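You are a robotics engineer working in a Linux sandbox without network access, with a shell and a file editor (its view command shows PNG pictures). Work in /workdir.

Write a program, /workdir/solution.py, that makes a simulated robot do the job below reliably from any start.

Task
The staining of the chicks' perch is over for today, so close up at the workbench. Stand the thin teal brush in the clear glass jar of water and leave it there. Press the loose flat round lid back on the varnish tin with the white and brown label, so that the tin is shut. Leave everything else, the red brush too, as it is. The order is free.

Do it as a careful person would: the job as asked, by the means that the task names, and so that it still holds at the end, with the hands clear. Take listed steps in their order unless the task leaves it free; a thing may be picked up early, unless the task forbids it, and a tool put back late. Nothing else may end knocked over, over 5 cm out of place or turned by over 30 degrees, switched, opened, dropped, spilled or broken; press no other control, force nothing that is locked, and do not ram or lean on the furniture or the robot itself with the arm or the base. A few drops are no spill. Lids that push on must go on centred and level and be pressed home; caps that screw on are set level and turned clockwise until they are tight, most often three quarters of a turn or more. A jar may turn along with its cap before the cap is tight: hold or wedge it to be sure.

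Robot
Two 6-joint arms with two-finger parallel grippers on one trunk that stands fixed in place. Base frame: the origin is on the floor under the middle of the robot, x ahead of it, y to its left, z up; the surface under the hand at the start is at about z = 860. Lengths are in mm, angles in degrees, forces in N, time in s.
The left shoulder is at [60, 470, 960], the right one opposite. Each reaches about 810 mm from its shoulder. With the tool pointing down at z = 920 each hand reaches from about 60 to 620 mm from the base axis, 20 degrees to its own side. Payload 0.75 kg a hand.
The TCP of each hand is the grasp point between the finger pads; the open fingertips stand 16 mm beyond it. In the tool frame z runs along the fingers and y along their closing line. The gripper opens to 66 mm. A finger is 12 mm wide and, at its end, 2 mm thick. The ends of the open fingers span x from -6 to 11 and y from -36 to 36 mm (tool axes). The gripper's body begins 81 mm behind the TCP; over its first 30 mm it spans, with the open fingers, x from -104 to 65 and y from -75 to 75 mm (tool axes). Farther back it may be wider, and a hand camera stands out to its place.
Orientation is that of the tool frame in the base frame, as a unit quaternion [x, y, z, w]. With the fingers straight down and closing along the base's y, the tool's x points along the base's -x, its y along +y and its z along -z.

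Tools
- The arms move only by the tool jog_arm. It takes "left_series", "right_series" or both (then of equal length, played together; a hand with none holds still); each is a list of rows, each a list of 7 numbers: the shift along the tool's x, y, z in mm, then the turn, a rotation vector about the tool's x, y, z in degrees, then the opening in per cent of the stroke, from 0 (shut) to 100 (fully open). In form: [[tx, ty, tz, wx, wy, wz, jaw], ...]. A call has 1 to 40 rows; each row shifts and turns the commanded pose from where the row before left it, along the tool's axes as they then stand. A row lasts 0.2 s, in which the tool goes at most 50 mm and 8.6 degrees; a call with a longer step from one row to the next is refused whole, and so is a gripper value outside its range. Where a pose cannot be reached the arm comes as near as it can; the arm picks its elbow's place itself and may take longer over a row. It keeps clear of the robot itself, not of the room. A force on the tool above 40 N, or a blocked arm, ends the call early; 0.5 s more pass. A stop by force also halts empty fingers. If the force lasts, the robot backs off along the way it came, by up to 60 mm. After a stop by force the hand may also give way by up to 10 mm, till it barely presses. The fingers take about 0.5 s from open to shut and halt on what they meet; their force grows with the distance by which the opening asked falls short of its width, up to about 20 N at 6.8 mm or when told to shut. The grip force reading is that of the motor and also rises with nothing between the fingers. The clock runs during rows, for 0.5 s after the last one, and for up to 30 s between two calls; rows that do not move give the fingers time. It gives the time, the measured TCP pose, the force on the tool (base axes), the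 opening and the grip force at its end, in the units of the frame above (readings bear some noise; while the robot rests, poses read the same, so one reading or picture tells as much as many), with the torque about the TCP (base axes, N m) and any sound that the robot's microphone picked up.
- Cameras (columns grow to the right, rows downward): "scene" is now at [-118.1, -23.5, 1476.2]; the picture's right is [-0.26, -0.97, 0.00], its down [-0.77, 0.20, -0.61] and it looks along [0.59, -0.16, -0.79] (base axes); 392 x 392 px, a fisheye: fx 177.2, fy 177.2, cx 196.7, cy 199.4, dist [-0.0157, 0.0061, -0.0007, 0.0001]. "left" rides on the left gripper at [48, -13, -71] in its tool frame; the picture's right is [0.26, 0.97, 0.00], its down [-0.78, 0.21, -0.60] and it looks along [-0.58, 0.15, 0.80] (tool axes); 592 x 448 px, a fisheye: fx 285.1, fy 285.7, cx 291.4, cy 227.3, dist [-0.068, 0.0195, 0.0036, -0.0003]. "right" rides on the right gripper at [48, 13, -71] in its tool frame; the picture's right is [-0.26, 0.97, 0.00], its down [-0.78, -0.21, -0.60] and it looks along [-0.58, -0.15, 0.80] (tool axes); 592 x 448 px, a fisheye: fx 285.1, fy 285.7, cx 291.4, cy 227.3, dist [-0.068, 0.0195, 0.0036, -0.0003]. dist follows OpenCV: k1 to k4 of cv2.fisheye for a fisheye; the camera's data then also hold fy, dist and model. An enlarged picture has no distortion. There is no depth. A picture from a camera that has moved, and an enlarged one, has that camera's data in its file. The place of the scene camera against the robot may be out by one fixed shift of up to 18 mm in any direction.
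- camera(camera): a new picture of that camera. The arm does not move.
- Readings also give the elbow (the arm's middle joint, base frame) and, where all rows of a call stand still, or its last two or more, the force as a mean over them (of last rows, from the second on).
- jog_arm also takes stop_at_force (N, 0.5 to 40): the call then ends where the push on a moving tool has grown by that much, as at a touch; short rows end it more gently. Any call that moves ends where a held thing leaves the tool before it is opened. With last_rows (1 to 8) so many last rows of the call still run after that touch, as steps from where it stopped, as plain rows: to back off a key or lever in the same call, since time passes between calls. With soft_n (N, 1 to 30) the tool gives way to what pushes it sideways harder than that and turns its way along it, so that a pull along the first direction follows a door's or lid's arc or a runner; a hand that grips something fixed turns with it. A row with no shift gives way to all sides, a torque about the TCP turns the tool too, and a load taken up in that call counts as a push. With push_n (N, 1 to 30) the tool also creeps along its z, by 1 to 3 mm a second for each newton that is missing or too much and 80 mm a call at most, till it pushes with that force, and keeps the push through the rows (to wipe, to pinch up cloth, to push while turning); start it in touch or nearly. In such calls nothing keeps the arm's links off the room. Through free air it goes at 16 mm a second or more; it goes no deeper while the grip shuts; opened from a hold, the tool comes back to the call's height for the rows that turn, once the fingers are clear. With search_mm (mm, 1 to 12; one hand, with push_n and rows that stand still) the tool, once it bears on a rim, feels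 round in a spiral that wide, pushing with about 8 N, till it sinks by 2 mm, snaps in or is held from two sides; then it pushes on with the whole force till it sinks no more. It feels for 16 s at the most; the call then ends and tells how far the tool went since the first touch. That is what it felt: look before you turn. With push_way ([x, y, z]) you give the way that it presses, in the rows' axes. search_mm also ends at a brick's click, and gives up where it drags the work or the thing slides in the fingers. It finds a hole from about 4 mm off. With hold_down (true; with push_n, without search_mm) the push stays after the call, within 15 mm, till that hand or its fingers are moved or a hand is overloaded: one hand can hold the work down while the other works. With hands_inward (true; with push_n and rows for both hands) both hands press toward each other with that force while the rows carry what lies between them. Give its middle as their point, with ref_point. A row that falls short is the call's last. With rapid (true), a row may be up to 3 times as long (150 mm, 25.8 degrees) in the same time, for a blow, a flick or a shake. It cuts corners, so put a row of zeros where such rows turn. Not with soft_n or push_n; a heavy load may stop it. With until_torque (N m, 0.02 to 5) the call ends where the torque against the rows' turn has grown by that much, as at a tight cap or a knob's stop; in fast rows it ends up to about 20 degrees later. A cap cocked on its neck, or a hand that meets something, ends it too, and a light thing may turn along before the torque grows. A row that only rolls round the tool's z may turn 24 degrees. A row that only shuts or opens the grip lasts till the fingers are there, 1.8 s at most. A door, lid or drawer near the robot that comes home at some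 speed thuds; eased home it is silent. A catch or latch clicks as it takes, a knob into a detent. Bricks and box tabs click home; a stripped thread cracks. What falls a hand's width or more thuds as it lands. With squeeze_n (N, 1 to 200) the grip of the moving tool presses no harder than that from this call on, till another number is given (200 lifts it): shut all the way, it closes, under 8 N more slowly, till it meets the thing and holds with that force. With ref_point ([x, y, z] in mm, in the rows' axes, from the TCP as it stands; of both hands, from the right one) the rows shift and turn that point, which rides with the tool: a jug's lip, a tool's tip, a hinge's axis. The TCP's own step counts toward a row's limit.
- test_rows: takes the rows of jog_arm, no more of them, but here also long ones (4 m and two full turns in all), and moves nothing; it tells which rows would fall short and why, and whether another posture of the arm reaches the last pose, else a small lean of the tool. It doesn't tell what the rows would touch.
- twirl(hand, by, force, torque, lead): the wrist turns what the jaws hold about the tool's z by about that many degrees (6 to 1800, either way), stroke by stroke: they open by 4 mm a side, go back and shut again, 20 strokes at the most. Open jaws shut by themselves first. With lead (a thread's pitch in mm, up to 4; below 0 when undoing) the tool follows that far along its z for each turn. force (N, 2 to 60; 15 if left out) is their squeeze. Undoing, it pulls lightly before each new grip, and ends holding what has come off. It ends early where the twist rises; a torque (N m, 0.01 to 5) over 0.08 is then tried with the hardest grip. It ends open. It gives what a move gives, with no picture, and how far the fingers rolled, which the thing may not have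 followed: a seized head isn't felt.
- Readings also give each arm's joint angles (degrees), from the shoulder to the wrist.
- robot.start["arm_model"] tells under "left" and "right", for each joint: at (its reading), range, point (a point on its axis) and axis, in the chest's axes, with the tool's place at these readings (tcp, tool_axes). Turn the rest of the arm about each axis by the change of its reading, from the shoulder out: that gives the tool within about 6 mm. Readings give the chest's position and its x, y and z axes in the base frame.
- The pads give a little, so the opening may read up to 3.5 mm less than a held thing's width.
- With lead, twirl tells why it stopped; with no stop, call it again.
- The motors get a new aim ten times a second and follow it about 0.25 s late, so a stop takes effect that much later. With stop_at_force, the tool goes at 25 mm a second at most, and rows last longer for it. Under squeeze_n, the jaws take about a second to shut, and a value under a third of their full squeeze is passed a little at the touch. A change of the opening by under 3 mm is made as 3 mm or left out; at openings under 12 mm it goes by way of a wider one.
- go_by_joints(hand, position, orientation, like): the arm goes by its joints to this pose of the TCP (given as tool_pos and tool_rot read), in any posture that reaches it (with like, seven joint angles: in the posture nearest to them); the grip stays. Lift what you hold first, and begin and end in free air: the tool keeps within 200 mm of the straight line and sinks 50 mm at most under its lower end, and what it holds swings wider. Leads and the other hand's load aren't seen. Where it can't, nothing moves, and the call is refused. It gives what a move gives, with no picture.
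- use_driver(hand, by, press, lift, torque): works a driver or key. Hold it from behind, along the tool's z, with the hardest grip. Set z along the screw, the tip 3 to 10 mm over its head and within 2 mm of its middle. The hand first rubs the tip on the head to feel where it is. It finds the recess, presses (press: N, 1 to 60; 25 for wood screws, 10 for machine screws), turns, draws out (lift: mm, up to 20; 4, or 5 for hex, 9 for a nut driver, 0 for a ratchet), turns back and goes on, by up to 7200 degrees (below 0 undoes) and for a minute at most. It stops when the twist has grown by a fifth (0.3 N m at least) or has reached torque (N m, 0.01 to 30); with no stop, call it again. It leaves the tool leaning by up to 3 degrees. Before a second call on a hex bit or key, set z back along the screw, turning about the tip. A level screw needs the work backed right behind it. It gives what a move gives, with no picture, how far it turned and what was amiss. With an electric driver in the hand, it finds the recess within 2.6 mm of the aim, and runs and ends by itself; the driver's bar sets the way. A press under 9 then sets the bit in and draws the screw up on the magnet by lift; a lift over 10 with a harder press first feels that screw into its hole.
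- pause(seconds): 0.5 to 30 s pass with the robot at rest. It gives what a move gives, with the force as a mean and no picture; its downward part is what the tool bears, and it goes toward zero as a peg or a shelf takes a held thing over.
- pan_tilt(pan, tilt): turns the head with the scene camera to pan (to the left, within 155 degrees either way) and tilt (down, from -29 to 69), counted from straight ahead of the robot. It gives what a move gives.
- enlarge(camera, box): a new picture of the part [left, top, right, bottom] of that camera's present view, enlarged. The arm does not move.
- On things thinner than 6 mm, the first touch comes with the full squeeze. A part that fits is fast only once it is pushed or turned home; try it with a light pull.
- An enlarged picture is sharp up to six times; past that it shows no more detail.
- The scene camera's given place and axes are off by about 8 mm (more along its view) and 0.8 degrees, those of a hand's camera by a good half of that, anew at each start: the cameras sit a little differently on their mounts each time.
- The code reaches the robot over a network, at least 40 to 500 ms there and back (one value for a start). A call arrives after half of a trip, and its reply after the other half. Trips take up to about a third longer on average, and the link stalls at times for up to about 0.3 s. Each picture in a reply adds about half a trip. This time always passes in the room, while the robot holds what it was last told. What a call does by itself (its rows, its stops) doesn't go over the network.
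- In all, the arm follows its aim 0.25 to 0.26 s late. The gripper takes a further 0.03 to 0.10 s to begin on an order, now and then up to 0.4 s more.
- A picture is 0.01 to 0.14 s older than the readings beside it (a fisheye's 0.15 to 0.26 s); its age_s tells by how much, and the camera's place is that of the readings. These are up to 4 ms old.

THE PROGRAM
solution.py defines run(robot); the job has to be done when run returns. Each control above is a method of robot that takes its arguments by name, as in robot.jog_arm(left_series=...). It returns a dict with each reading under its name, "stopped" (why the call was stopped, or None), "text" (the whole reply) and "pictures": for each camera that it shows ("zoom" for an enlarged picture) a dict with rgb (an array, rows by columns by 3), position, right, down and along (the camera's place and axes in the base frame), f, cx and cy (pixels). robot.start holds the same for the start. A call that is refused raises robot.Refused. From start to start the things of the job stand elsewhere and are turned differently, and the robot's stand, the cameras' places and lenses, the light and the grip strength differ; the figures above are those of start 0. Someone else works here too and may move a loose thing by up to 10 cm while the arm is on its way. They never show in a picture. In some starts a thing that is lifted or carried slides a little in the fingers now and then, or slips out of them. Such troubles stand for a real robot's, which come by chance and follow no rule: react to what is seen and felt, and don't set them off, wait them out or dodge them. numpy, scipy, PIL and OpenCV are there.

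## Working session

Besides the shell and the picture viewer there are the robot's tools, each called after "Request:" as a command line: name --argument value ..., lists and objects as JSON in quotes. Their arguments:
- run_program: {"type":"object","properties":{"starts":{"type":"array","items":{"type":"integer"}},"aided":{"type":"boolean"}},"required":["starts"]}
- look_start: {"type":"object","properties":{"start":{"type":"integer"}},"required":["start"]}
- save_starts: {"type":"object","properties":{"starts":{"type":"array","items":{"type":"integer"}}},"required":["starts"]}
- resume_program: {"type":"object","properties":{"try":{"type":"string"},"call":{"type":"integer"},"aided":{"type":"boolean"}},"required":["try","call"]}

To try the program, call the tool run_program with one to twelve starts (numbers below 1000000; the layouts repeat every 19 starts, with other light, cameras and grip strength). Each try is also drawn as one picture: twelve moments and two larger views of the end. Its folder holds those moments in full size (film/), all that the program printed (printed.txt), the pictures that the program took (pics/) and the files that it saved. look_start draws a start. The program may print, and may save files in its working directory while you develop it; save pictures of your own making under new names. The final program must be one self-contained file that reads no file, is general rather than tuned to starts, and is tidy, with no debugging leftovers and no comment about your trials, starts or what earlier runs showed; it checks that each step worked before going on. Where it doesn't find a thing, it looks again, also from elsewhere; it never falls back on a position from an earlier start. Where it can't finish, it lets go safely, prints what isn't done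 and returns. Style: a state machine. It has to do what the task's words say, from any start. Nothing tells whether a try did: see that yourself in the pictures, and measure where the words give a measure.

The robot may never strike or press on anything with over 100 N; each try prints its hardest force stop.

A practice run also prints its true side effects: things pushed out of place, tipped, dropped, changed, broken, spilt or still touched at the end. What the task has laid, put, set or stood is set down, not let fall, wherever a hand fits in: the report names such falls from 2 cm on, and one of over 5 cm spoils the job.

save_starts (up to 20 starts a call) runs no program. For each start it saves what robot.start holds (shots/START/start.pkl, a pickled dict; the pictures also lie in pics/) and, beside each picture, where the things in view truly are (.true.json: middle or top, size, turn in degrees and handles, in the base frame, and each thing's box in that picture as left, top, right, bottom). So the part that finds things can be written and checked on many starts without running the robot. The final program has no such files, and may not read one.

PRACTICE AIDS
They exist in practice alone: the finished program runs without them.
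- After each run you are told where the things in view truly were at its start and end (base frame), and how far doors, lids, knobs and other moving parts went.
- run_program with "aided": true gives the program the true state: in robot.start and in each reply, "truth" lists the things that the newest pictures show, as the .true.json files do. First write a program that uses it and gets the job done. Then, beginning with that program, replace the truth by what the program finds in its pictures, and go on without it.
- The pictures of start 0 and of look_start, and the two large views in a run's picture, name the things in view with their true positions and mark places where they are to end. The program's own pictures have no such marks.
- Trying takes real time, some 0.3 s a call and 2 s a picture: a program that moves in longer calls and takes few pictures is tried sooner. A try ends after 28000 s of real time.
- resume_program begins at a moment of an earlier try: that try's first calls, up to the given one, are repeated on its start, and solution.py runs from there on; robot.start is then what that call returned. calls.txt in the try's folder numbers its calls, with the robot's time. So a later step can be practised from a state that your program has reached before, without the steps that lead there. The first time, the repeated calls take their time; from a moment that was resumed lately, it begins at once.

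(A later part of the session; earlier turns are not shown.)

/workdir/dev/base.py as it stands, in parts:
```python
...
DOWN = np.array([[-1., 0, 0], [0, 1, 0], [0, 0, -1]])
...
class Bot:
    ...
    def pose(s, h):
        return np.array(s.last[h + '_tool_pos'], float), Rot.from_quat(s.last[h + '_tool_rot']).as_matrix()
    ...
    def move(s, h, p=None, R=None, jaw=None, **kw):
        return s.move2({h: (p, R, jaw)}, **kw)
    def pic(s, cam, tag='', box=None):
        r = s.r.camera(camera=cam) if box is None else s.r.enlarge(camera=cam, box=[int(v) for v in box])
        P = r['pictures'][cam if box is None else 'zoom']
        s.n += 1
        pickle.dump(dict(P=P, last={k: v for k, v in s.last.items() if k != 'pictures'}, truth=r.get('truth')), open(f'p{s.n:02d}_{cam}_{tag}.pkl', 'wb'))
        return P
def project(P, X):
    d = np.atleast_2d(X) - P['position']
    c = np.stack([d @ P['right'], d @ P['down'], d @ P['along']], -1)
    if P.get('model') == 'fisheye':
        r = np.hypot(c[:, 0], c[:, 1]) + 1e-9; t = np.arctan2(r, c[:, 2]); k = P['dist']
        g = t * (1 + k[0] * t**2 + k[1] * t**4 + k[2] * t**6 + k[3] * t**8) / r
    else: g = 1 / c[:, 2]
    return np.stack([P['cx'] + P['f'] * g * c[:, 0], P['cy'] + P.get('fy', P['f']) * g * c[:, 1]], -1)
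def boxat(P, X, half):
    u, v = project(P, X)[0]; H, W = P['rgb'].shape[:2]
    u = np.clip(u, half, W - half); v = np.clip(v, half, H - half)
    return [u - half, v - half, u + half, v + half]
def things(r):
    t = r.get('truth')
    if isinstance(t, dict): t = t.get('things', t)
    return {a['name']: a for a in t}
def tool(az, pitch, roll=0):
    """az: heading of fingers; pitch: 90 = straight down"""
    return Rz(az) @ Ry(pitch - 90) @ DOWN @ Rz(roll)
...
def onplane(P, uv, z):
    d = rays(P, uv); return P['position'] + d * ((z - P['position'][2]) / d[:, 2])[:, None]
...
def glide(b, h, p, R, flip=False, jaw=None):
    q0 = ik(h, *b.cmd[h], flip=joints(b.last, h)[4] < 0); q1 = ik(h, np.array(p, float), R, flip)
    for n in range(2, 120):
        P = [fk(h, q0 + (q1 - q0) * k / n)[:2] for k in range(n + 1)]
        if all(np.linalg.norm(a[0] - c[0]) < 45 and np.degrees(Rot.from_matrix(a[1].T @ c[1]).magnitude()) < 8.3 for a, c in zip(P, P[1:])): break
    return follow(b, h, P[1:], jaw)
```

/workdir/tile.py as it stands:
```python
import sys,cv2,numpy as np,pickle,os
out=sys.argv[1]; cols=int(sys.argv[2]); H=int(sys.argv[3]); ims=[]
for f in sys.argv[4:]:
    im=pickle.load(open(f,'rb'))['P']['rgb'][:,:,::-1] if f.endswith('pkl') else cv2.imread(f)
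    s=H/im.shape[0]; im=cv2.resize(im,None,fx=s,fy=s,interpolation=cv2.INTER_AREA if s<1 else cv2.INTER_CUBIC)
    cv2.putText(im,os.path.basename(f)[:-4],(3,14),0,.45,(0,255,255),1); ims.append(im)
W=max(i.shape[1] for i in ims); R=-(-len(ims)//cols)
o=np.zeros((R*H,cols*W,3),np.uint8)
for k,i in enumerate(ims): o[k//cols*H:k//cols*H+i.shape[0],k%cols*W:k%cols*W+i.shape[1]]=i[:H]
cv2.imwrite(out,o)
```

View /workdir/v/a.png

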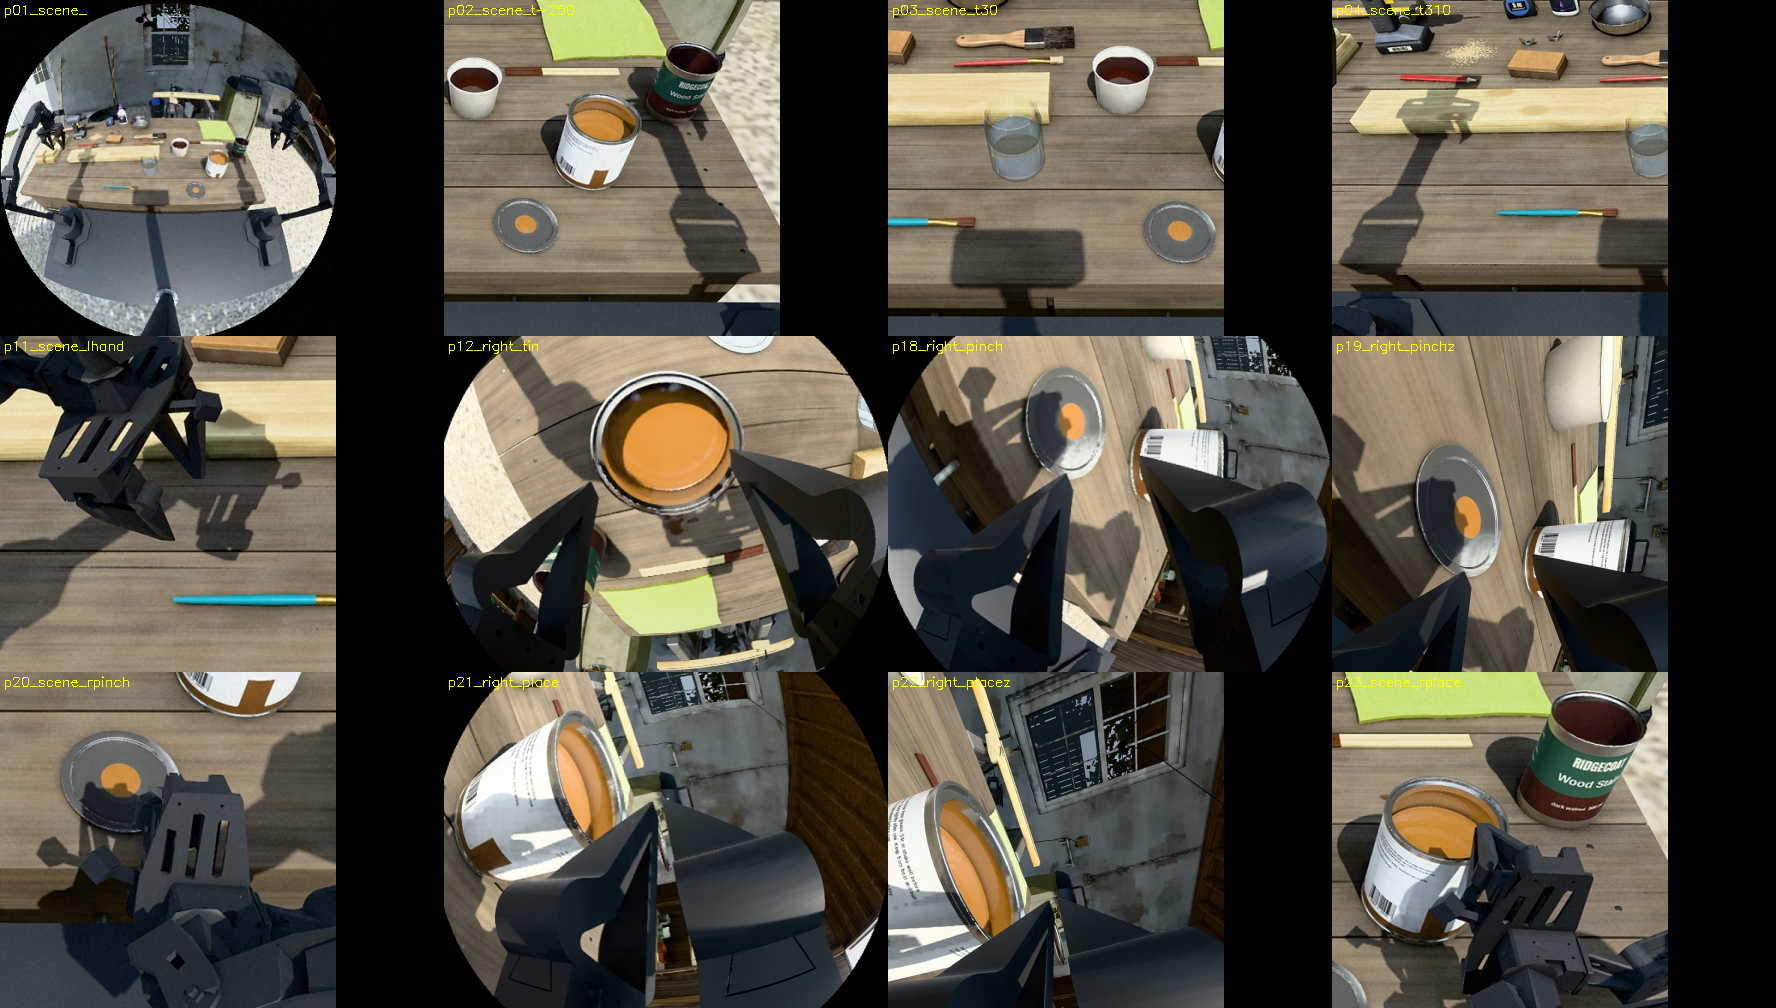

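```bash
cd /workdir; python3 -c "
import sys; sys.path.insert(0,'dev')
from base import *
P=pickle.load(open('runs/007_start0/p02_scene_t-250.pkl','rb'))['P']
k=392/336
print(onplane(P,np.array([[525-444,224],[525-444,273]])*k,861))
"
cat > dev/e5.py <<'E'
def run(robot):
    b = Bot(robot)
    T = things(robot.start)
    lid = np.array(T['lid']['centre']); tin = np.array(T['wood varnish tin']['centre'])
    h = 'right'; edge = lid[0] - 90
    b.last = robot.pan_tilt(pan=0, tilt=50)
    S = b.pic('scene')
    def tell(tag, pics=True):
        T = things(b.last)
        print('  ', tag, [(T[n]['centre'], T[n]['tilt'], T[n]['foot_top_z']) for n in ('lid', 'wood varnish tin') if n in T], b.last.get('sound'))
        if pics: b.pic(h, tag); b.pic('scene', tag, boxat(S, T['lid']['centre'], 30))
        return np.array(T['lid']['centre'])
    b.move(h, lid + [15, 0, 45], DOWN, jaw=0, say=False)
    b.move(h, lid + [15, 0, 10], step=4, still=1)
    b.move(h, [edge + 20 + 15, lid[1], lid[2] + 10], step=5, still=1)
    lid = tell('dragged')
    b.move(h, b.pose(h)[0] + [0, 0, 30], step=6, say=False)
    b.move(h, lid + [40, 0, 180], say=False)
    glide(b, h, lid + [-90, 0, 150], tool(0, 30, 90), jaw=50)
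    lid = tell('clear', False)
    b.move(h, lid + [-90, 0, 12], still=2)
    tell('before')
    b.move(h, lid + [-48, 0, 9], step=5, still=2)
    tell('around')
    b.move(h, lid + [-48, 0, 18], jaw=0, still=2)
    tell('shut')
    b.move(h, lid + [-48, 0, 90], step=10)
    tell('lifted')
    b.move(h, lid + [-48, 0, 170], tool(0, 3, 90))
    b.move(h, tin + [-78, 0, 100], step=20)
    tell('above')
E
cat dev/base.py dev/e5.py > solution.py
```

```text
[[ 286.5 -133.1  861. ]
 [ 204.6 -123.5  861. ]]
```

Request:
run_program --starts '[0]' --aided true

```text
start 0: the program ran to its end; ended at 34 s after 26 calls; force stops 0; side effects: varnish/cap is still touched; picture: runs/008_start0/film.png
truly, at the start (base frame, mm): teal brush middle [302.0, 244.0, 865.0], turned -90.0 degrees; water jar middle [415.0, 93.0, 915.0], turned 65.0 degrees; wood varnish tin middle [408.0, -257.0, 918.0], turned 91.0 degrees; lid middle [290.0, -140.0, 862.0], turned -90.0 degrees; short perch rail middle [535.0, 360.0, 879.0], turned -89.0 degrees; stain cup middle [560.0, -70.0, 896.0], turned -90.0 degrees; open stain tin middle [550.0, -440.0, 918.0], turned -90.0 degrees; right bench drawer middle [416.0, -190.0, 730.0], slid to 0.0 (shut 0.0, open 330.0)
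truly, at the end (base frame, mm): teal brush middle [302.0, 244.0, 865.0], turned -90.0 degrees; water jar middle [415.0, 93.0, 915.0], turned 65.0 degrees; wood varnish tin middle [408.0, -257.0, 918.0], turned 91.0 degrees; lid middle [385.0, -259.0, 1018.0], turned -90.0 degrees; open stain tin middle [550.0, -440.0, 918.0], turned -90.0 degrees; right bench drawer middle [416.0, -190.0, 730.0], slid to 0.0 (shut 0.0, open 330.0); stain cup middle [560.0, -70.0, 896.0], turned -90.0 degrees; stirring stick middle [655.0, -255.0, 862.0], turned 0.0 degrees; short perch rail middle [535.0, 360.0, 879.0], turned -89.0 degrees
truly, parts that move: right bench drawer slides from 0 (shut) to 330 (open) mm: 0 at the start, 0 to 0 on the way, 0 at the end
right t 6.3 cmd [ 305. -140.  872.] err [1.5 3.4 7.4] rot [ 0.7 -0.5  0.1] F [2.5, 3.1, 10.2] w 0.0 16.4 None
right t 9.9 cmd [ 235. -140.  872.] err [9.5 2.4 7.4] rot [ 0.9 -1.3 -0.2] F [12.1, 11.6, 13.3] w 0.0 15.5 None
   dragged [([229.0, -142.0, 862.0], 0, [860.0, 864.0]), ([408.0, -257.0, 918.0], 0, [860.0, 977.0])] None
   clear [([226.0, -143.0, 862.0], 0, [860.0, 864.0]), ([408.0, -257.0, 918.0], 0, [860.0, 977.0])] None
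right t 22.8 cmd [ 136. -143.  874.] err [0.  2.9 2.9] rot [ 0.8 -0.5 -0.5] F [-0.5, 3.4, 4.5] w 33.0 0.1 None
   before [([226.0, -143.0, 862.0], 0, [860.0, 864.0]), ([408.0, -257.0, 918.0], 0, [860.0, 977.0])] None
right t 25.8 cmd [ 178. -143.  871.] err [ 0.9  0.2 -0.6] rot [-0.  -0.6 -0.3] F [-2.4, 10.4, -3.3] w 33.0 0.0 None
   around [([228.0, -144.0, 862.0], 0, [860.0, 864.0]), ([408.0, -257.0, 918.0], 0, [860.0, 977.0])] None
right t 27.1 cmd [ 178. -143.  880.] err [ 1.8  1.4 -0.8] rot [ 0.1 -1.1  0.3] F [-0.7, 7.6, -2.6] w 7.0 19.7 None
   shut [([234.0, -143.0, 871.0], 11, [859.0, 884.0]), ([408.0, -257.0, 918.0], 0, [860.0, 977.0])] None
right t 29.4 cmd [ 178. -143.  952.] err [ 2.1 -2.2 -8.2] rot [-1.3 -0.8 -0. ] F [1.4, -3.1, -10.2] w 2.4 20.0 None
   lifted [([229.0, -147.0, 924.0], 28, [897.0, 951.0]), ([408.0, -257.0, 918.0], 0, [860.0, 977.0])] None
right t 31.0 cmd [ 178. -143. 1032.] err [ 1.2 -4.   0.5] rot [ 0.1  0.  -0.2] F [3.3, -10.5, 0.3] w 2.4 19.7 None
right t 33.5 cmd [ 330. -257. 1018.] err [ 1.5  0.8 -1.4] rot [-0.2 -0.1 -0.3] F [2.7, 12.7, -6.7] w 2.4 20.4 None
   above [([385.0, -259.0, 1018.0], 2, [1015.0, 1022.0]), ([408.0, -257.0, 918.0], 0, [860.0, 977.0])] None
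```

```bash
cd /workdir/runs/008_start0; python3 ../../tile.py ../../v/a.png 4 336 p02* p03* p04* p05* p06* p08* p10* p11* p12* p13*
```

```text
(no output)
```

View /workdir/v/a.png

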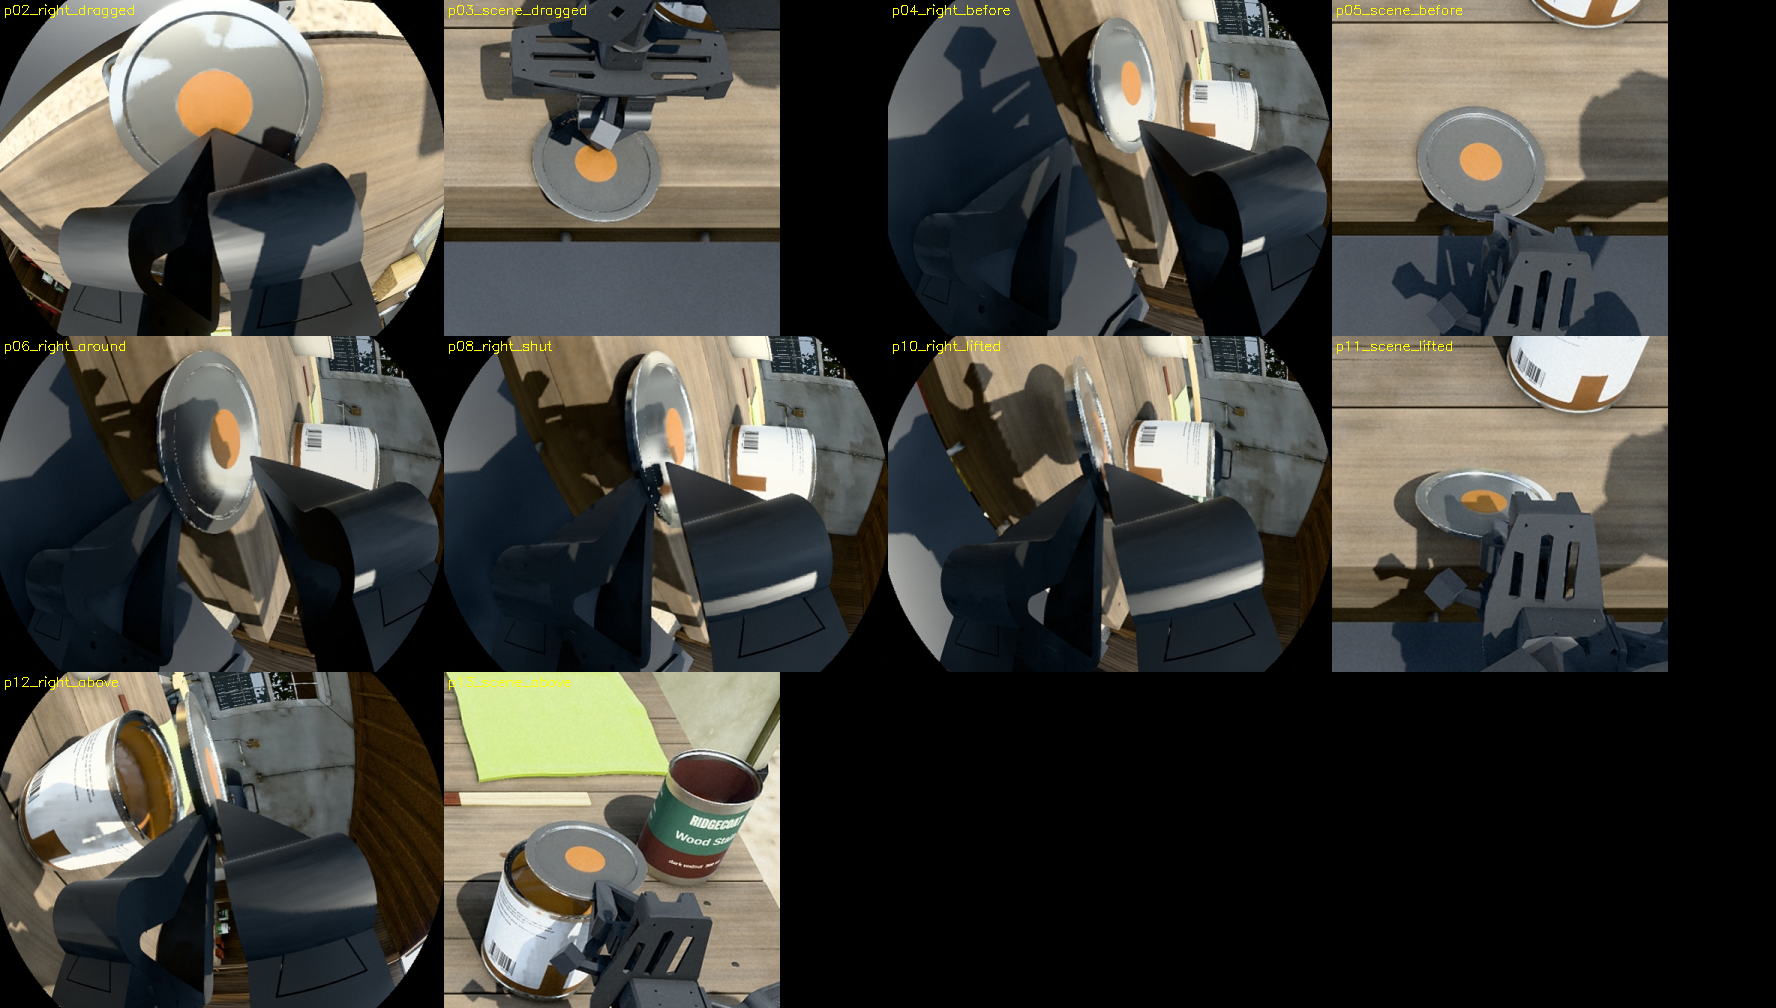

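```bash
cd /workdir; cat > dev/e6.py <<'E'
def run(robot):
    robot.start.update(robot.pause(seconds=0.5))
    b = Bot(robot)
    T = things(robot.start)
    lid = np.array(T['lid']['centre']); tin = np.array(T['wood varnish tin']['centre'])
    h = 'right'
    b.cmd[h] = (np.array([330., -257, 1018]), tool(0, 3, 90)); b.jaw[h] = 0
    S = b.pic('scene')
    def tell(tag, pics=True):
        T = things(b.last)
        print('  ', tag, [(T[n]['centre'], T[n]['tilt'], T[n]['foot_top_z']) for n in ('lid', 'wood varnish tin') if n in T], [l for l in b.last['text'].split('\n') if not l.startswith(('left', 'right', 'chest', 'head', 'clock'))])
        if pics: b.pic(h, tag); b.pic('scene', tag, boxat(S, T['lid']['centre'], 30))
        return np.array(T['lid']['centre'])
    b.move(h, [327, -257, 980], step=4, still=2)
    tell('down')
    b.move(h, jaw=30, still=4)
    tell('open')
    b.move(h, [280, -257, 980], step=6)
    lid = tell('back', False)
    b.move(h, [280, -257, 1100], say=False)
    glide(b, h, tin + [-60, 0, 180], DOWN, jaw=60)
    b.move(h, lid + [-65, 0, 50], say=False)
    tell('over')
    b.move(h, lid + [-65, 0, 9], step=5, still=2)
    tell('beside')
    for dx in (-62, -57, -55):
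        b.move(h, [tin[0] + dx, tin[1], lid[2] + 9], step=3, still=2)
        lid = tell('push')
    b.move(h, [tin[0] - 68, tin[1], lid[2] + 9], step=5, say=False)
    b.move(h, [tin[0] - 68, tin[1], lid[2] + 50], say=False)
    b.move(h, [tin[0], tin[1], lid[2] + 50], say=False)
    tell('top')
    for dz in (16, 10, 4, -2, -8):
        b.move(h, [tin[0], tin[1], lid[2] + dz], step=3, still=2)
        tell('press', False)
    b.move(h, [tin[0], tin[1], lid[2] + 70], say=False)
    tell('end')
    print(things(b.last)['lid'])
E
cat dev/base.py dev/e6.py > solution.py
```

```text
(no output)
```

Request:
resume_program --try "runs/008_start0" --call 26 --aided true

```text
start 0: the program ran to its end; ended at 75 s after 39 calls; force stops 0; side effects: none; picture: runs/009_start0/film.png
truly, at the start (base frame, mm): teal brush middle [302.0, 244.0, 865.0], turned -90.0 degrees; water jar middle [415.0, 93.0, 915.0], turned 65.0 degrees; wood varnish tin middle [408.0, -257.0, 918.0], turned 91.0 degrees; lid middle [290.0, -140.0, 862.0], turned -90.0 degrees; short perch rail middle [535.0, 360.0, 879.0], turned -89.0 degrees; stain cup middle [560.0, -70.0, 896.0], turned -90.0 degrees; open stain tin middle [550.0, -440.0, 918.0], turned -90.0 degrees; right bench drawer middle [416.0, -190.0, 730.0], slid to 0.0 (shut 0.0, open 330.0)
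truly, at the end (base frame, mm): teal brush middle [302.0, 244.0, 865.0], turned -90.0 degrees; water jar middle [415.0, 93.0, 915.0], turned 65.0 degrees; wood varnish tin middle [408.0, -257.0, 918.0], turned 91.0 degrees; lid middle [402.0, -262.0, 979.0], turned -96.0 degrees; open stain tin middle [550.0, -440.0, 918.0], turned -90.0 degrees; stain cup middle [560.0, -70.0, 896.0], turned -90.0 degrees; stirring stick middle [655.0, -255.0, 862.0], turned 0.0 degrees; right bench drawer middle [416.0, -190.0, 730.0], slid to 0.0 (shut 0.0, open 330.0); short perch rail middle [535.0, 360.0, 879.0], turned -89.0 degrees
truly, parts that move: right bench drawer slides from 0 (shut) to 330 (open) mm: 0 at the start, 0 to 0 on the way, 0 at the end
None
   back [([377.0, -259.0, 979.0], 0, [977.0, 980.0]), ([408.0, -257.0, 918.0], 0, [860.0, 977.0])] []
   over [([377.0, -259.0, 979.0], 0, [977.0, 980.0]), ([408.0, -257.0, 918.0], 0, [860.0, 977.0])] []
right t 54.8 cmd [ 312. -259.  988.] err [0.8 0.4 2.5] rot [ 0.3 -0.1  0.1] F [2.5, 1.8, 5.6] w 39.6 0.0 None
   beside [([377.0, -259.0, 979.0], 0, [977.0, 980.0]), ([408.0, -257.0, 918.0], 0, [860.0, 977.0])] []
right t 58.4 cmd [ 346. -257.  988.] err [-2.9 -0.7  0.5] rot [ 0.2 -0.1 -0. ] F [-12.3, -7.8, -5.4] w 39.6 0.0 None
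   push [([394.0, -263.0, 979.0], 0, [977.0, 981.0]), ([408.0, -257.0, 918.0], 0, [860.0, 977.0])] []
right t 59.9 cmd [ 351. -257.  988.] err [-2.   0.1  0.4] rot [ 0.2 -0.1 -0. ] F [-12.1, -8.6, -6.1] w 39.6 0.0 None
   push [([400.0, -262.0, 979.0], 0, [977.0, 981.0]), ([408.0, -257.0, 918.0], 0, [860.0, 977.0])] []
right t 61.3 cmd [ 353. -257.  988.] err [-2.6  0.6  0.5] rot [ 0.2 -0.1 -0. ] F [-11.4, -7.1, -5.4] w 39.6 0.1 None
   push [([402.0, -262.0, 979.0], 0, [977.0, 980.0]), ([408.0, -257.0, 918.0], 0, [860.0, 977.0])] []
   top [([402.0, -262.0, 979.0], 0, [977.0, 980.0]), ([408.0, -257.0, 918.0], 0, [860.0, 977.0])] []
right t 68.3 cmd [ 408. -257.  995.] err [ 0.2 -0.5  5.1] rot [ 0.5 -0.3 -0. ] F [2.9, 2.6, 7.2] w 39.6 0.0 None
   press [([402.0, -262.0, 979.0], 0, [977.0, 980.0]), ([408.0, -257.0, 918.0], 0, [860.0, 977.0])] []
right t 69.7 cmd [ 408. -257.  989.] err [ 0.6 -0.2  7.2] rot [ 0.5 -0.5 -0. ] F [5.5, 2.5, 12.3] w 39.8 0.8 None
   press [([402.0, -262.0, 979.0], 0, [977.0, 980.0]), ([408.0, -257.0, 918.0], 0, [860.0, 977.0])] []
right t 71.0 cmd [ 408. -257.  983.] err [ 0.7 -0.2 13.2] rot [ 0.9 -1.1 -0.1] F [7.5, 5.1, 23.3] w 39.8 0.7 None
   press [([402.0, -262.0, 979.0], 0, [977.0, 980.0]), ([408.0, -257.0, 918.0], 0, [860.0, 977.0])] []
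right t 72.4 cmd [ 408. -257.  977.] err [ 0.9  0.  19.2] rot [ 1.1 -1.7 -0.1] F [5.9, 3.3, 30.6] w 40.2 1.0 None
   press [([402.0, -262.0, 979.0], 0, [977.0, 980.0]), ([408.0, -257.0, 918.0], 0, [860.0, 977.0])] []
right t 73.7 cmd [ 408. -257.  971.] err [ 1.1  0.1 25.3] rot [ 1.5 -2.2 -0.1] F [6.2, 4.1, 36.3] w 40.2 1.4 None
   press [([402.0, -261.0, 979.0], 0, [977.0, 980.0]), ([408.0, -257.0, 918.0], 0, [860.0, 977.0])] []
   end [([402.0, -262.0, 979.0], 0, [977.0, 980.0]), ([408.0, -257.0, 918.0], 0, [860.0, 977.0])] []
{'name': 'lid', 'centre': [402.0, -262.0, 979.0], 'size': [105.0, 105.0, 4.0], 'yaw': -96.0, 'tilt': 0, 'foot_top_z': [977.0, 980.0]}
```

```bash
cd /workdir; cat > dev/e7.py <<'E'
def run(robot):
    robot.start.update(robot.pause(seconds=0.5))
    b = Bot(robot)
    T = things(robot.start)
    lid = np.array(T['lid']['centre']); tin = np.array(T['wood varnish tin']['centre'])
    h = 'right'
    b.cmd[h] = (np.array([408., -257, 1049]), DOWN); b.jaw[h] = 60
    S = b.pic('scene')
    def tell(tag, pics=True):
        T = things(b.last)
        print('  ', tag, [(T[n]['centre'], T[n]['tilt'], T[n]['foot_top_z']) for n in ('lid', 'wood varnish tin') if n in T], [l for l in b.last['text'].split('\n') if not l.startswith(('left', 'right', 'chest', 'head', 'clock'))])
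        if pics: b.pic(h, tag); b.pic(h, tag, [140, 0, 440, 300]); b.pic('scene', tag, boxat(S, T['lid']['centre'], 30))
        return np.array(T['lid']['centre'])
    for dx, dy in ((-52, 2), (-50, 3), (-48, 4)):
        b.move(h, [tin[0] - 65, tin[1] + dy, lid[2] + 50], say=False)
        b.move(h, [tin[0] - 65, tin[1] + dy, lid[2] + 9], step=5, say=False)
        b.move(h, [tin[0] + dx, tin[1] + dy, lid[2] + 9], step=3, still=2)
        lid = tell('push', False)
        b.move(h, [tin[0] - 68, tin[1], lid[2] + 9], step=5, say=False)
        b.move(h, [tin[0] - 68, tin[1], lid[2] + 50], say=False)
        b.move(h, [tin[0], tin[1], lid[2] + 70], say=False)
        tell('top')
        for dz in (10, 4, -2, -8):
            b.move(h, [tin[0], tin[1], lid[2] + dz], step=3, still=2)
            tell('press', False)
        b.move(h, [tin[0], tin[1], lid[2] + 70], say=False)
        lid = tell('end')
        if lid[2] < 978: break
    print(things(b.last)['lid'])
E
cat dev/base.py dev/e7.py > solution.py; tail -2 runs/009_start0/calls.txt; head -3 runs/009_start0/printed.txt
```

```text
64 75.0 s camera
65 75.0 s enlarge
right t 37.8 cmd [ 327. -257.  980.] err [ 2.  -0.9  4.4] rot [ 1.1 -0.2 -0.3] F [2.9, 4.2, 6.5] w 2.4 20.3 None
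   down [([382.0, -260.0, 988.0], 2, [984.0, 992.0]), ([408.0, -257.0, 918.0], 0, [860.0, 977.0])] []
right t 39.8 cmd [ 327. -257.  980.] err [ 1.9 -0.5  4.5] rot [ 0.9 -0.3  0. ] F [-0.5, 4.7, 3.2] w 19.6 0.0 None
```

Request:
resume_program --try "runs/009_start0" --call 65 --aided true

```text
start 0: the program ran to its end; ended at 136 s after 53 calls; force stops 0; side effects: none; picture: runs/010_start0/film.png
truly, at the start (base frame, mm): teal brush middle [302.0, 244.0, 865.0], turned -90.0 degrees; water jar middle [415.0, 93.0, 915.0], turned 65.0 degrees; wood varnish tin middle [408.0, -257.0, 918.0], turned 91.0 degrees; lid middle [290.0, -140.0, 862.0], turned -90.0 degrees; short perch rail middle [535.0, 360.0, 879.0], turned -89.0 degrees; stain cup middle [560.0, -70.0, 896.0], turned -90.0 degrees; open stain tin middle [550.0, -440.0, 918.0], turned -90.0 degrees; right bench drawer middle [416.0, -190.0, 730.0], slid to 0.0 (shut 0.0, open 330.0)
truly, at the end (base frame, mm): teal brush middle [302.0, 244.0, 865.0], turned -90.0 degrees; water jar middle [415.0, 93.0, 915.0], turned 65.0 degrees; wood varnish tin middle [411.0, -256.0, 918.0], turned 92.0 degrees; lid middle [408.0, -260.0, 979.0], turned -96.0 degrees; open stain tin middle [550.0, -440.0, 918.0], turned -90.0 degrees; stain cup middle [560.0, -70.0, 896.0], turned -90.0 degrees; stirring stick middle [655.0, -255.0, 862.0], turned 0.0 degrees; right bench drawer middle [416.0, -190.0, 730.0], slid to 0.0 (shut 0.0, open 330.0); short perch rail middle [535.0, 360.0, 879.0], turned -89.0 degrees
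truly, parts that move: right bench drawer slides from 0 (shut) to 330 (open) mm: 0 at the start, 0 to 0 on the way, 0 at the end

   top [([406.0, -261.0, 979.0], 0, [977.0, 980.0]), ([408.0, -257.0, 918.0], 0, [860.0, 977.0])] []
right t 110.2 cmd [ 408. -257.  989.] err [ 0.9 -0.2  7.1] rot [ 0.6 -0.5 -0.1] F [9.1, 4.8, 16.1] w 39.8 0.7 None
   press [([406.0, -261.0, 979.0], 0, [977.0, 981.0]), ([408.0, -257.0, 918.0], 0, [860.0, 977.0])] []
right t 111.6 cmd [ 408. -257.  983.] err [ 0.8 -0.3 13.2] rot [ 0.9 -1.1 -0.1] F [7.7, 5.1, 22.4] w 39.8 0.5 None
   press [([406.0, -261.0, 979.0], 0, [977.0, 981.0]), ([408.0, -257.0, 918.0], 0, [860.0, 977.0])] []
right t 112.9 cmd [ 408. -257.  977.] err [ 0.8 -0.3 19.3] rot [ 1.3 -1.7 -0.1] F [6.2, 3.7, 28.7] w 40.0 1.0 None
   press [([406.0, -261.0, 979.0], 0, [977.0, 981.0]), ([408.0, -257.0, 918.0], 0, [860.0, 977.0])] []
right t 114.3 cmd [ 408. -257.  971.] err [ 1.  -0.2 25.3] rot [ 1.5 -2.2 -0.1] F [5.1, 2.7, 36.7] w 40.4 2.3 None
   press [([406.0, -261.0, 979.0], 0, [977.0, 981.0]), ([409.0, -257.0, 918.0], 0, [860.0, 977.0])] []
   end [([406.0, -261.0, 979.0], 0, [977.0, 980.0]), ([409.0, -257.0, 918.0], 0, [860.0, 977.0])] []
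right t 121.4 cmd [ 360. -253.  988.] err [-4.2 -0.6 -0.1] rot [ 0.2  0.2 -0.1] F [-16.5, -9.4, -3.3] w 39.8 0.5 None
   push [([408.0, -260.0, 979.0], 0, [977.0, 981.0]), ([410.0, -256.0, 918.0], 0, [860.0, 977.0])] []
   top [([408.0, -260.0, 979.0], 0, [977.0, 980.0]), ([411.0, -256.0, 918.0], 0, [860.0, 977.0])] []
right t 130.5 cmd [ 408. -257.  989.] err [0.9 0.3 7.1] rot [ 0.6 -0.5  0. ] F [3.3, 1.4, 17.5] w 40.0 0.8 None
   press [([408.0, -260.0, 979.0], 0, [977.0, 981.0]), ([411.0, -256.0, 918.0], 0, [860.0, 977.0])] []
right t 131.9 cmd [ 408. -257.  983.] err [ 0.7  0.1 13.2] rot [ 1.  -1.3  0. ] F [7.6, 4.1, 24.6] w 40.0 1.1 None
   press [([408.0, -260.0, 979.0], 0, [977.0, 981.0]), ([411.0, -256.0, 918.0], 0, [860.0, 977.0])] []
right t 133.2 cmd [ 408. -257.  977.] err [ 0.9  0.3 19.2] rot [ 1.3 -1.7 -0.1] F [5.1, 3.4, 33.4] w 40.4 1.7 None
   press [([408.0, -260.0, 979.0], 0, [977.0, 981.0]), ([411.0, -256.0, 918.0], 0, [860.0, 977.0])] []
right t 134.6 cmd [ 408. -257.  971.] err [ 1.   0.2 25.3] rot [ 1.6 -2.2 -0.2] F [4.8, 3.6, 39.5] w 40.4 2.1 None
   press [([408.0, -260.0, 979.0], 0, [977.0, 981.0]), ([411.0, -256.0, 918.0], 0, [860.0, 977.0])] []
   end [([408.0, -260.0, 979.0], 0, [977.0, 980.0]), ([411.0, -256.0, 918.0], 0, [860.0, 977.0])] []
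{'name': 'lid', 'centre': [408.0, -260.0, 979.0], 'size': [105.0, 105.0, 4.0], 'yaw': -96.0, 'tilt': 0, 'foot_top_z': [977.0, 980.0]}
```

```bash
cd /workdir/runs/010_start0; grep push printed.txt; ls *.pkl | tail -3; python3 ../../tile.py ../../v/a.png 3 448 ../009_start0/p02* ../009_start0/p08* ../009_start0/p12* ../009_start0/p13* p18* p19*
```

```text
   push [([406.0, -261.0, 979.0], 0, [977.0, 980.0]), ([408.0, -257.0, 918.0], 0, [860.0, 977.0])] []
   push [([406.0, -261.0, 979.0], 0, [977.0, 981.0]), ([408.0, -257.0, 919.0], 0, [860.0, 977.0])] []
   push [([408.0, -260.0, 979.0], 0, [977.0, 981.0]), ([410.0, -256.0, 918.0], 0, [860.0, 977.0])] []
p17_right_end.pkl
p18_right_end.pkl
p19_scene_end.pkl
```

View /workdir/v/a.png

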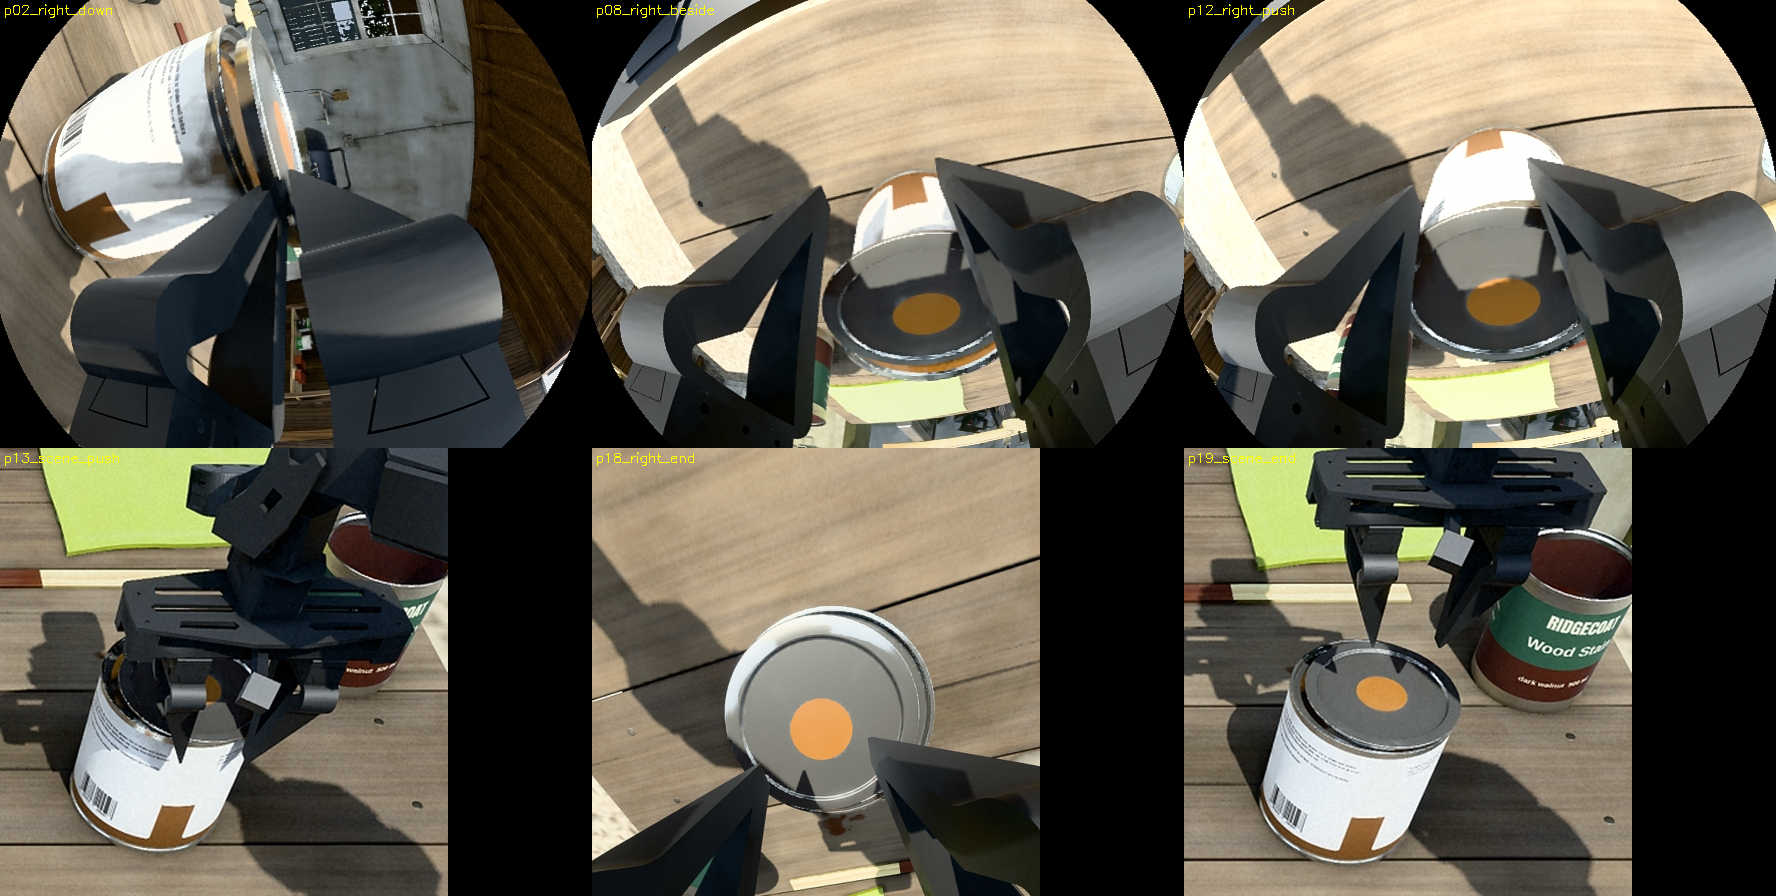

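```bash
cd /workdir; cat >> dev/base.py <<'E'
def sample(P, X, im=None):
    uv = project(P, X.reshape(-1, 3)).astype(np.float32).reshape(X.shape[:-1] + (2,))
    return cv2.remap(P['rgb'] if im is None else im, uv[..., 0], uv[..., 1], cv2.INTER_CUBIC)
def ortho(P, c, half, res):
    a = np.arange(half, -half, -res)
    X = np.stack(np.meshgrid(c[0] + a, c[1] + a, [c[2]], indexing='ij'), -1)[:, :, 0]
    return sample(P, X)
def load(f): return pickle.load(open(f, 'rb'))['P']
E
cat > t1.py <<'E'
import sys; sys.path.insert(0,'dev')
from base import *
import glob
ims=[]
for f,c in (('runs/007_start0/p16*',[290,-140,863]),('runs/007_start0/p13*',[408,-257,977]),('runs/010_start0/p18*',[408,-260,980]),('runs/007_start0/p05*',[290,-140,863]),('runs/007_start0/p06*',[408,-257,977]),('runs/010_start0/p19*',[408,-260,980])):
    P=load(glob.glob(f)[0]); o=ortho(P,c,70,.25).copy()
    for k in range(0,561,40): cv2.line(o,(k,275),(k,285),(255,0,0),1); cv2.line(o,(275,k),(285,k),(255,0,0),1)
    ims.append(o)
cv2.imwrite('v/a.png',np.vstack([np.hstack(ims[:3]),np.hstack(ims[3:])])[:,:,::-1])
E
python3 t1.py
```

```text
(no output)
```

View /workdir/v/a.png

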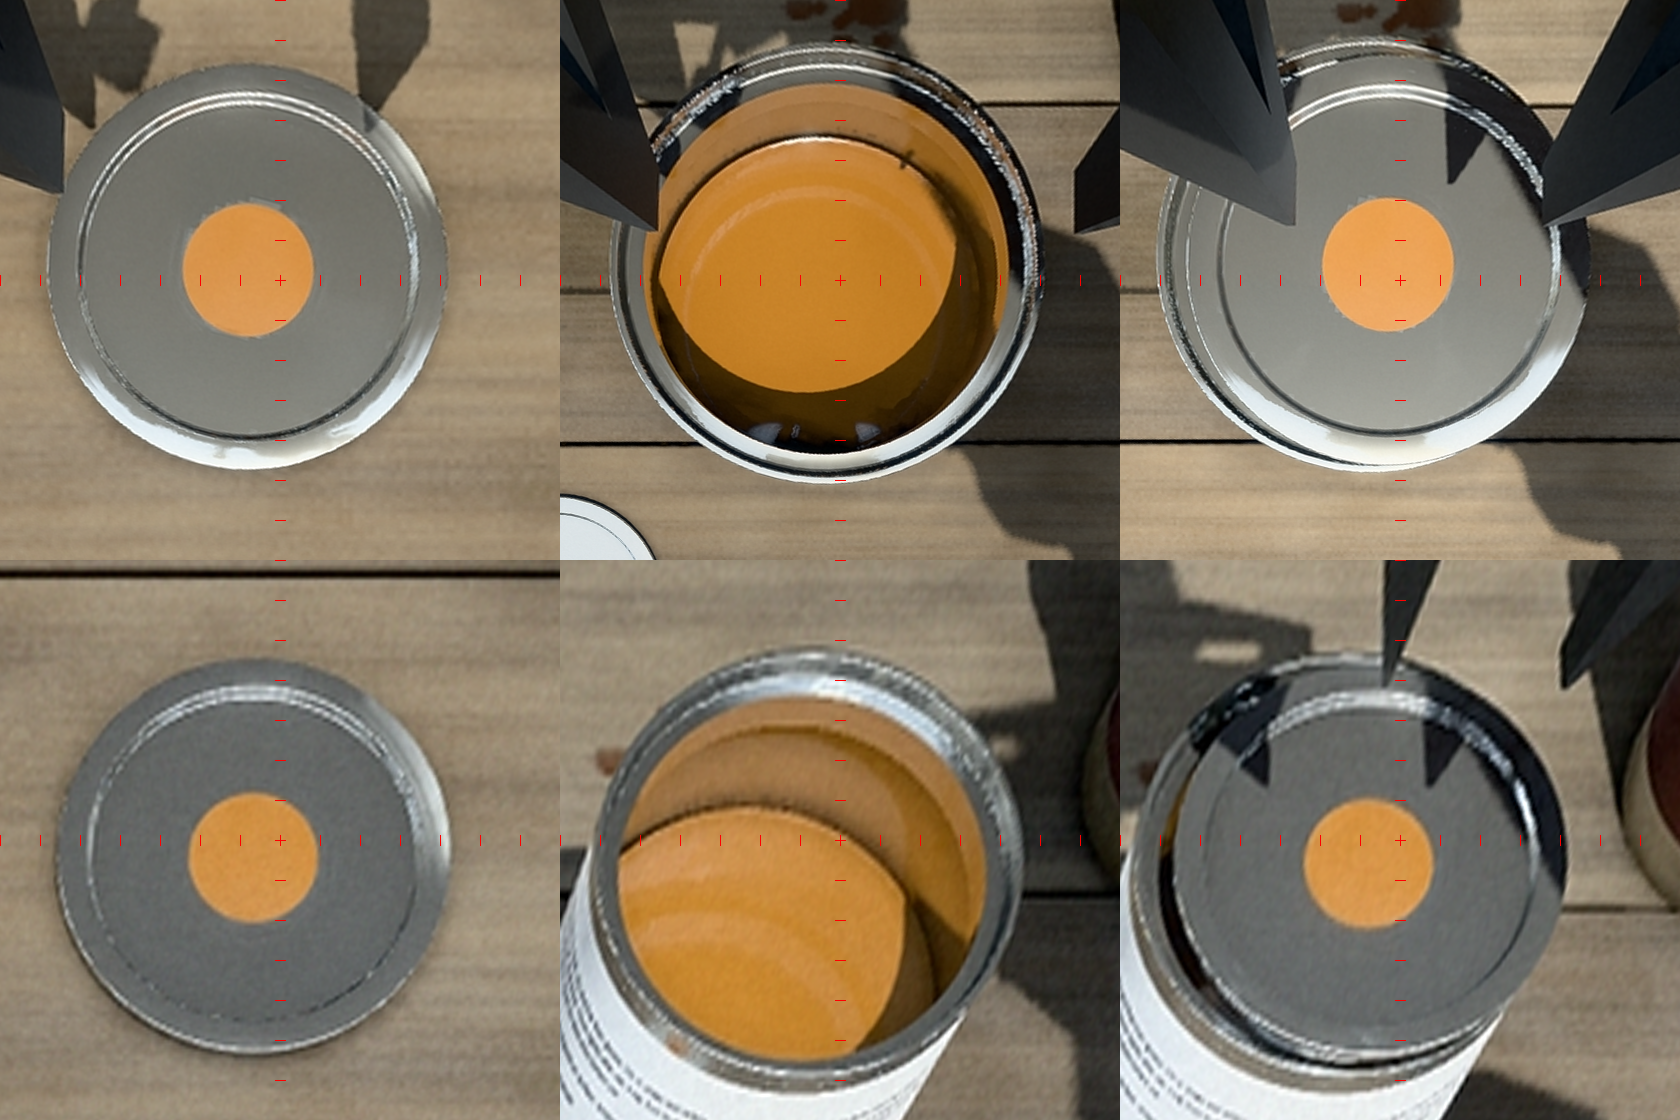

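```bash
cd /workdir; cat > dev/e7.py <<'E'
def run(robot):
    robot.start.update(robot.pause(seconds=0.5))
    b = Bot(robot)
    T = things(robot.start)
    lid = np.array(T['lid']['centre']); tin = np.array(T['wood varnish tin']['centre'])
    h = 'right'
    b.cmd[h] = (np.array([408., -257, 1049]), DOWN); b.jaw[h] = 60
    S = b.pic('scene')
    def tell(tag, pics=True):
        T = things(b.last); l, t = T['lid'], T['wood varnish tin']
        off = np.array(l['centre']) - t['centre']
        print(tag, off, l['tilt'], l['foot_top_z'], b.pose(h)[0], b.last['right_ft_force'][2], [l for l in b.last['text'].split('\n') if not l.startswith(('left', 'right', 'chest', 'head', 'clock'))])
        if pics: b.pic(h, tag); b.pic('scene', tag, boxat(S, T['lid']['centre'], 30))
        return off
    c = np.array([lid[0] + 3, lid[1], 992.])
    b.move(h, c + [0, 0, 20], say=False)
    b.move(h, c, step=3, still=2, say=False)
    off = tell('touch')
    for k in range(14):
        d = -off * [1, 1, 0]; n = np.linalg.norm(d)
        if n > 0: c = c + d / n * 1.5
        b.move(h, c, still=2, say=False); tell('drag', False)
        b.move(h, c - [0, 0, 18], step=3, still=2, say=False); off = tell('press', False)
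        b.move(h, c, step=5, say=False)
        if off[2] < 60 or n == 0: break
    tell('done')
    b.move(h, c + [0, 0, 60], say=False)
    tell('end')
    print(things(b.last)['lid'])
E
cat dev/base.py dev/e7.py > solution.py
```

```text
(no output)
```

Request:
resume_program --try "runs/009_start0" --call 65 --aided true

```text
start 0: the program ran to its end; ended at 109 s after 29 calls; force stops 0; side effects: none; picture: runs/011_start0/film.png
truly, at the start (base frame, mm): teal brush middle [302.0, 244.0, 865.0], turned -90.0 degrees; water jar middle [415.0, 93.0, 915.0], turned 65.0 degrees; wood varnish tin middle [408.0, -257.0, 918.0], turned 91.0 degrees; lid middle [290.0, -140.0, 862.0], turned -90.0 degrees; short perch rail middle [535.0, 360.0, 879.0], turned -89.0 degrees; stain cup middle [560.0, -70.0, 896.0], turned -90.0 degrees; open stain tin middle [550.0, -440.0, 918.0], turned -90.0 degrees; right bench drawer middle [416.0, -190.0, 730.0], slid to 0.0 (shut 0.0, open 330.0)
truly, at the end (base frame, mm): teal brush middle [302.0, 244.0, 865.0], turned -90.0 degrees; water jar middle [415.0, 93.0, 915.0], turned 65.0 degrees; wood varnish tin middle [409.0, -257.0, 918.0], turned 91.0 degrees; lid middle [409.0, -257.0, 979.0], turned -96.0 degrees; open stain tin middle [550.0, -440.0, 918.0], turned -90.0 degrees; stain cup middle [560.0, -70.0, 896.0], turned -90.0 degrees; stirring stick middle [655.0, -255.0, 862.0], turned 0.0 degrees; right bench drawer middle [416.0, -190.0, 730.0], slid to 0.0 (shut 0.0, open 330.0); short perch rail middle [535.0, 360.0, 879.0], turned -89.0 degrees
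truly, parts that move: right bench drawer slides from 0 (shut) to 330 (open) mm: 0 at the start, 0 to 0 on the way, 0 at the end
touch [-6. -5. 61.] 0 [977.0, 980.0] [ 406.5 -261.4  996.1] 12.9 []
drag [-6. -4. 61.] 0 [977.0, 980.0] [ 406.6 -261.4  996.1] 13.4 []
press [-5. -4. 61.] 0 [977.0, 980.0] [ 406.7 -261.3  996.3] 32.5 []
drag [-6. -5. 61.] 0 [977.0, 980.0] [ 406.1 -261.7  996.3] -1.6 []
press [-5. -4. 61.] 0 [977.0, 980.0] [ 407.5 -260.8  996.1] 34.2 []
drag [-5. -4. 61.] 0 [977.0, 980.0] [ 407.5 -260.9  996.3] -1.3 []
press [-4. -3. 61.] 0 [977.0, 980.0] [ 409.1 -260.   995.8] 33.1 []
drag [-4. -3. 61.] 0 [977.0, 980.0] [ 408.6 -260.4  996.4] -1.5 []
press [-4. -3. 61.] 0 [977.0, 980.0] [ 410.  -259.3  995.8] 34.4 []
drag [-4. -3. 61.] 0 [977.0, 980.0] [ 409.8 -259.5  996.2] -1.6 []
press [ 0.  0. 61.] 0 [977.0, 981.0] [ 413.2 -256.9  996.8] 33.6 ['heard: snap']
drag [ 0.  0. 61.] 0 [978.0, 981.0] [ 411.9 -257.7  997.1] -0.6 []
press [ 0.  0. 61.] 0 [977.0, 981.0] [ 412.2 -257.5  997. ] 34.1 []
done [ 0.  0. 61.] 0 [978.0, 981.0] [ 411.1 -258.2  996.9] -2.0 []
end [ 0.  0. 61.] 0 [978.0, 981.0] [ 409.6 -257.5 1046.7] -7.3 []
{'name': 'lid', 'centre': [409.0, -257.0, 979.0], 'size': [105.0, 105.0, 4.0], 'yaw': -96.0, 'tilt': 0, 'foot_top_z': [978.0, 981.0]}
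```

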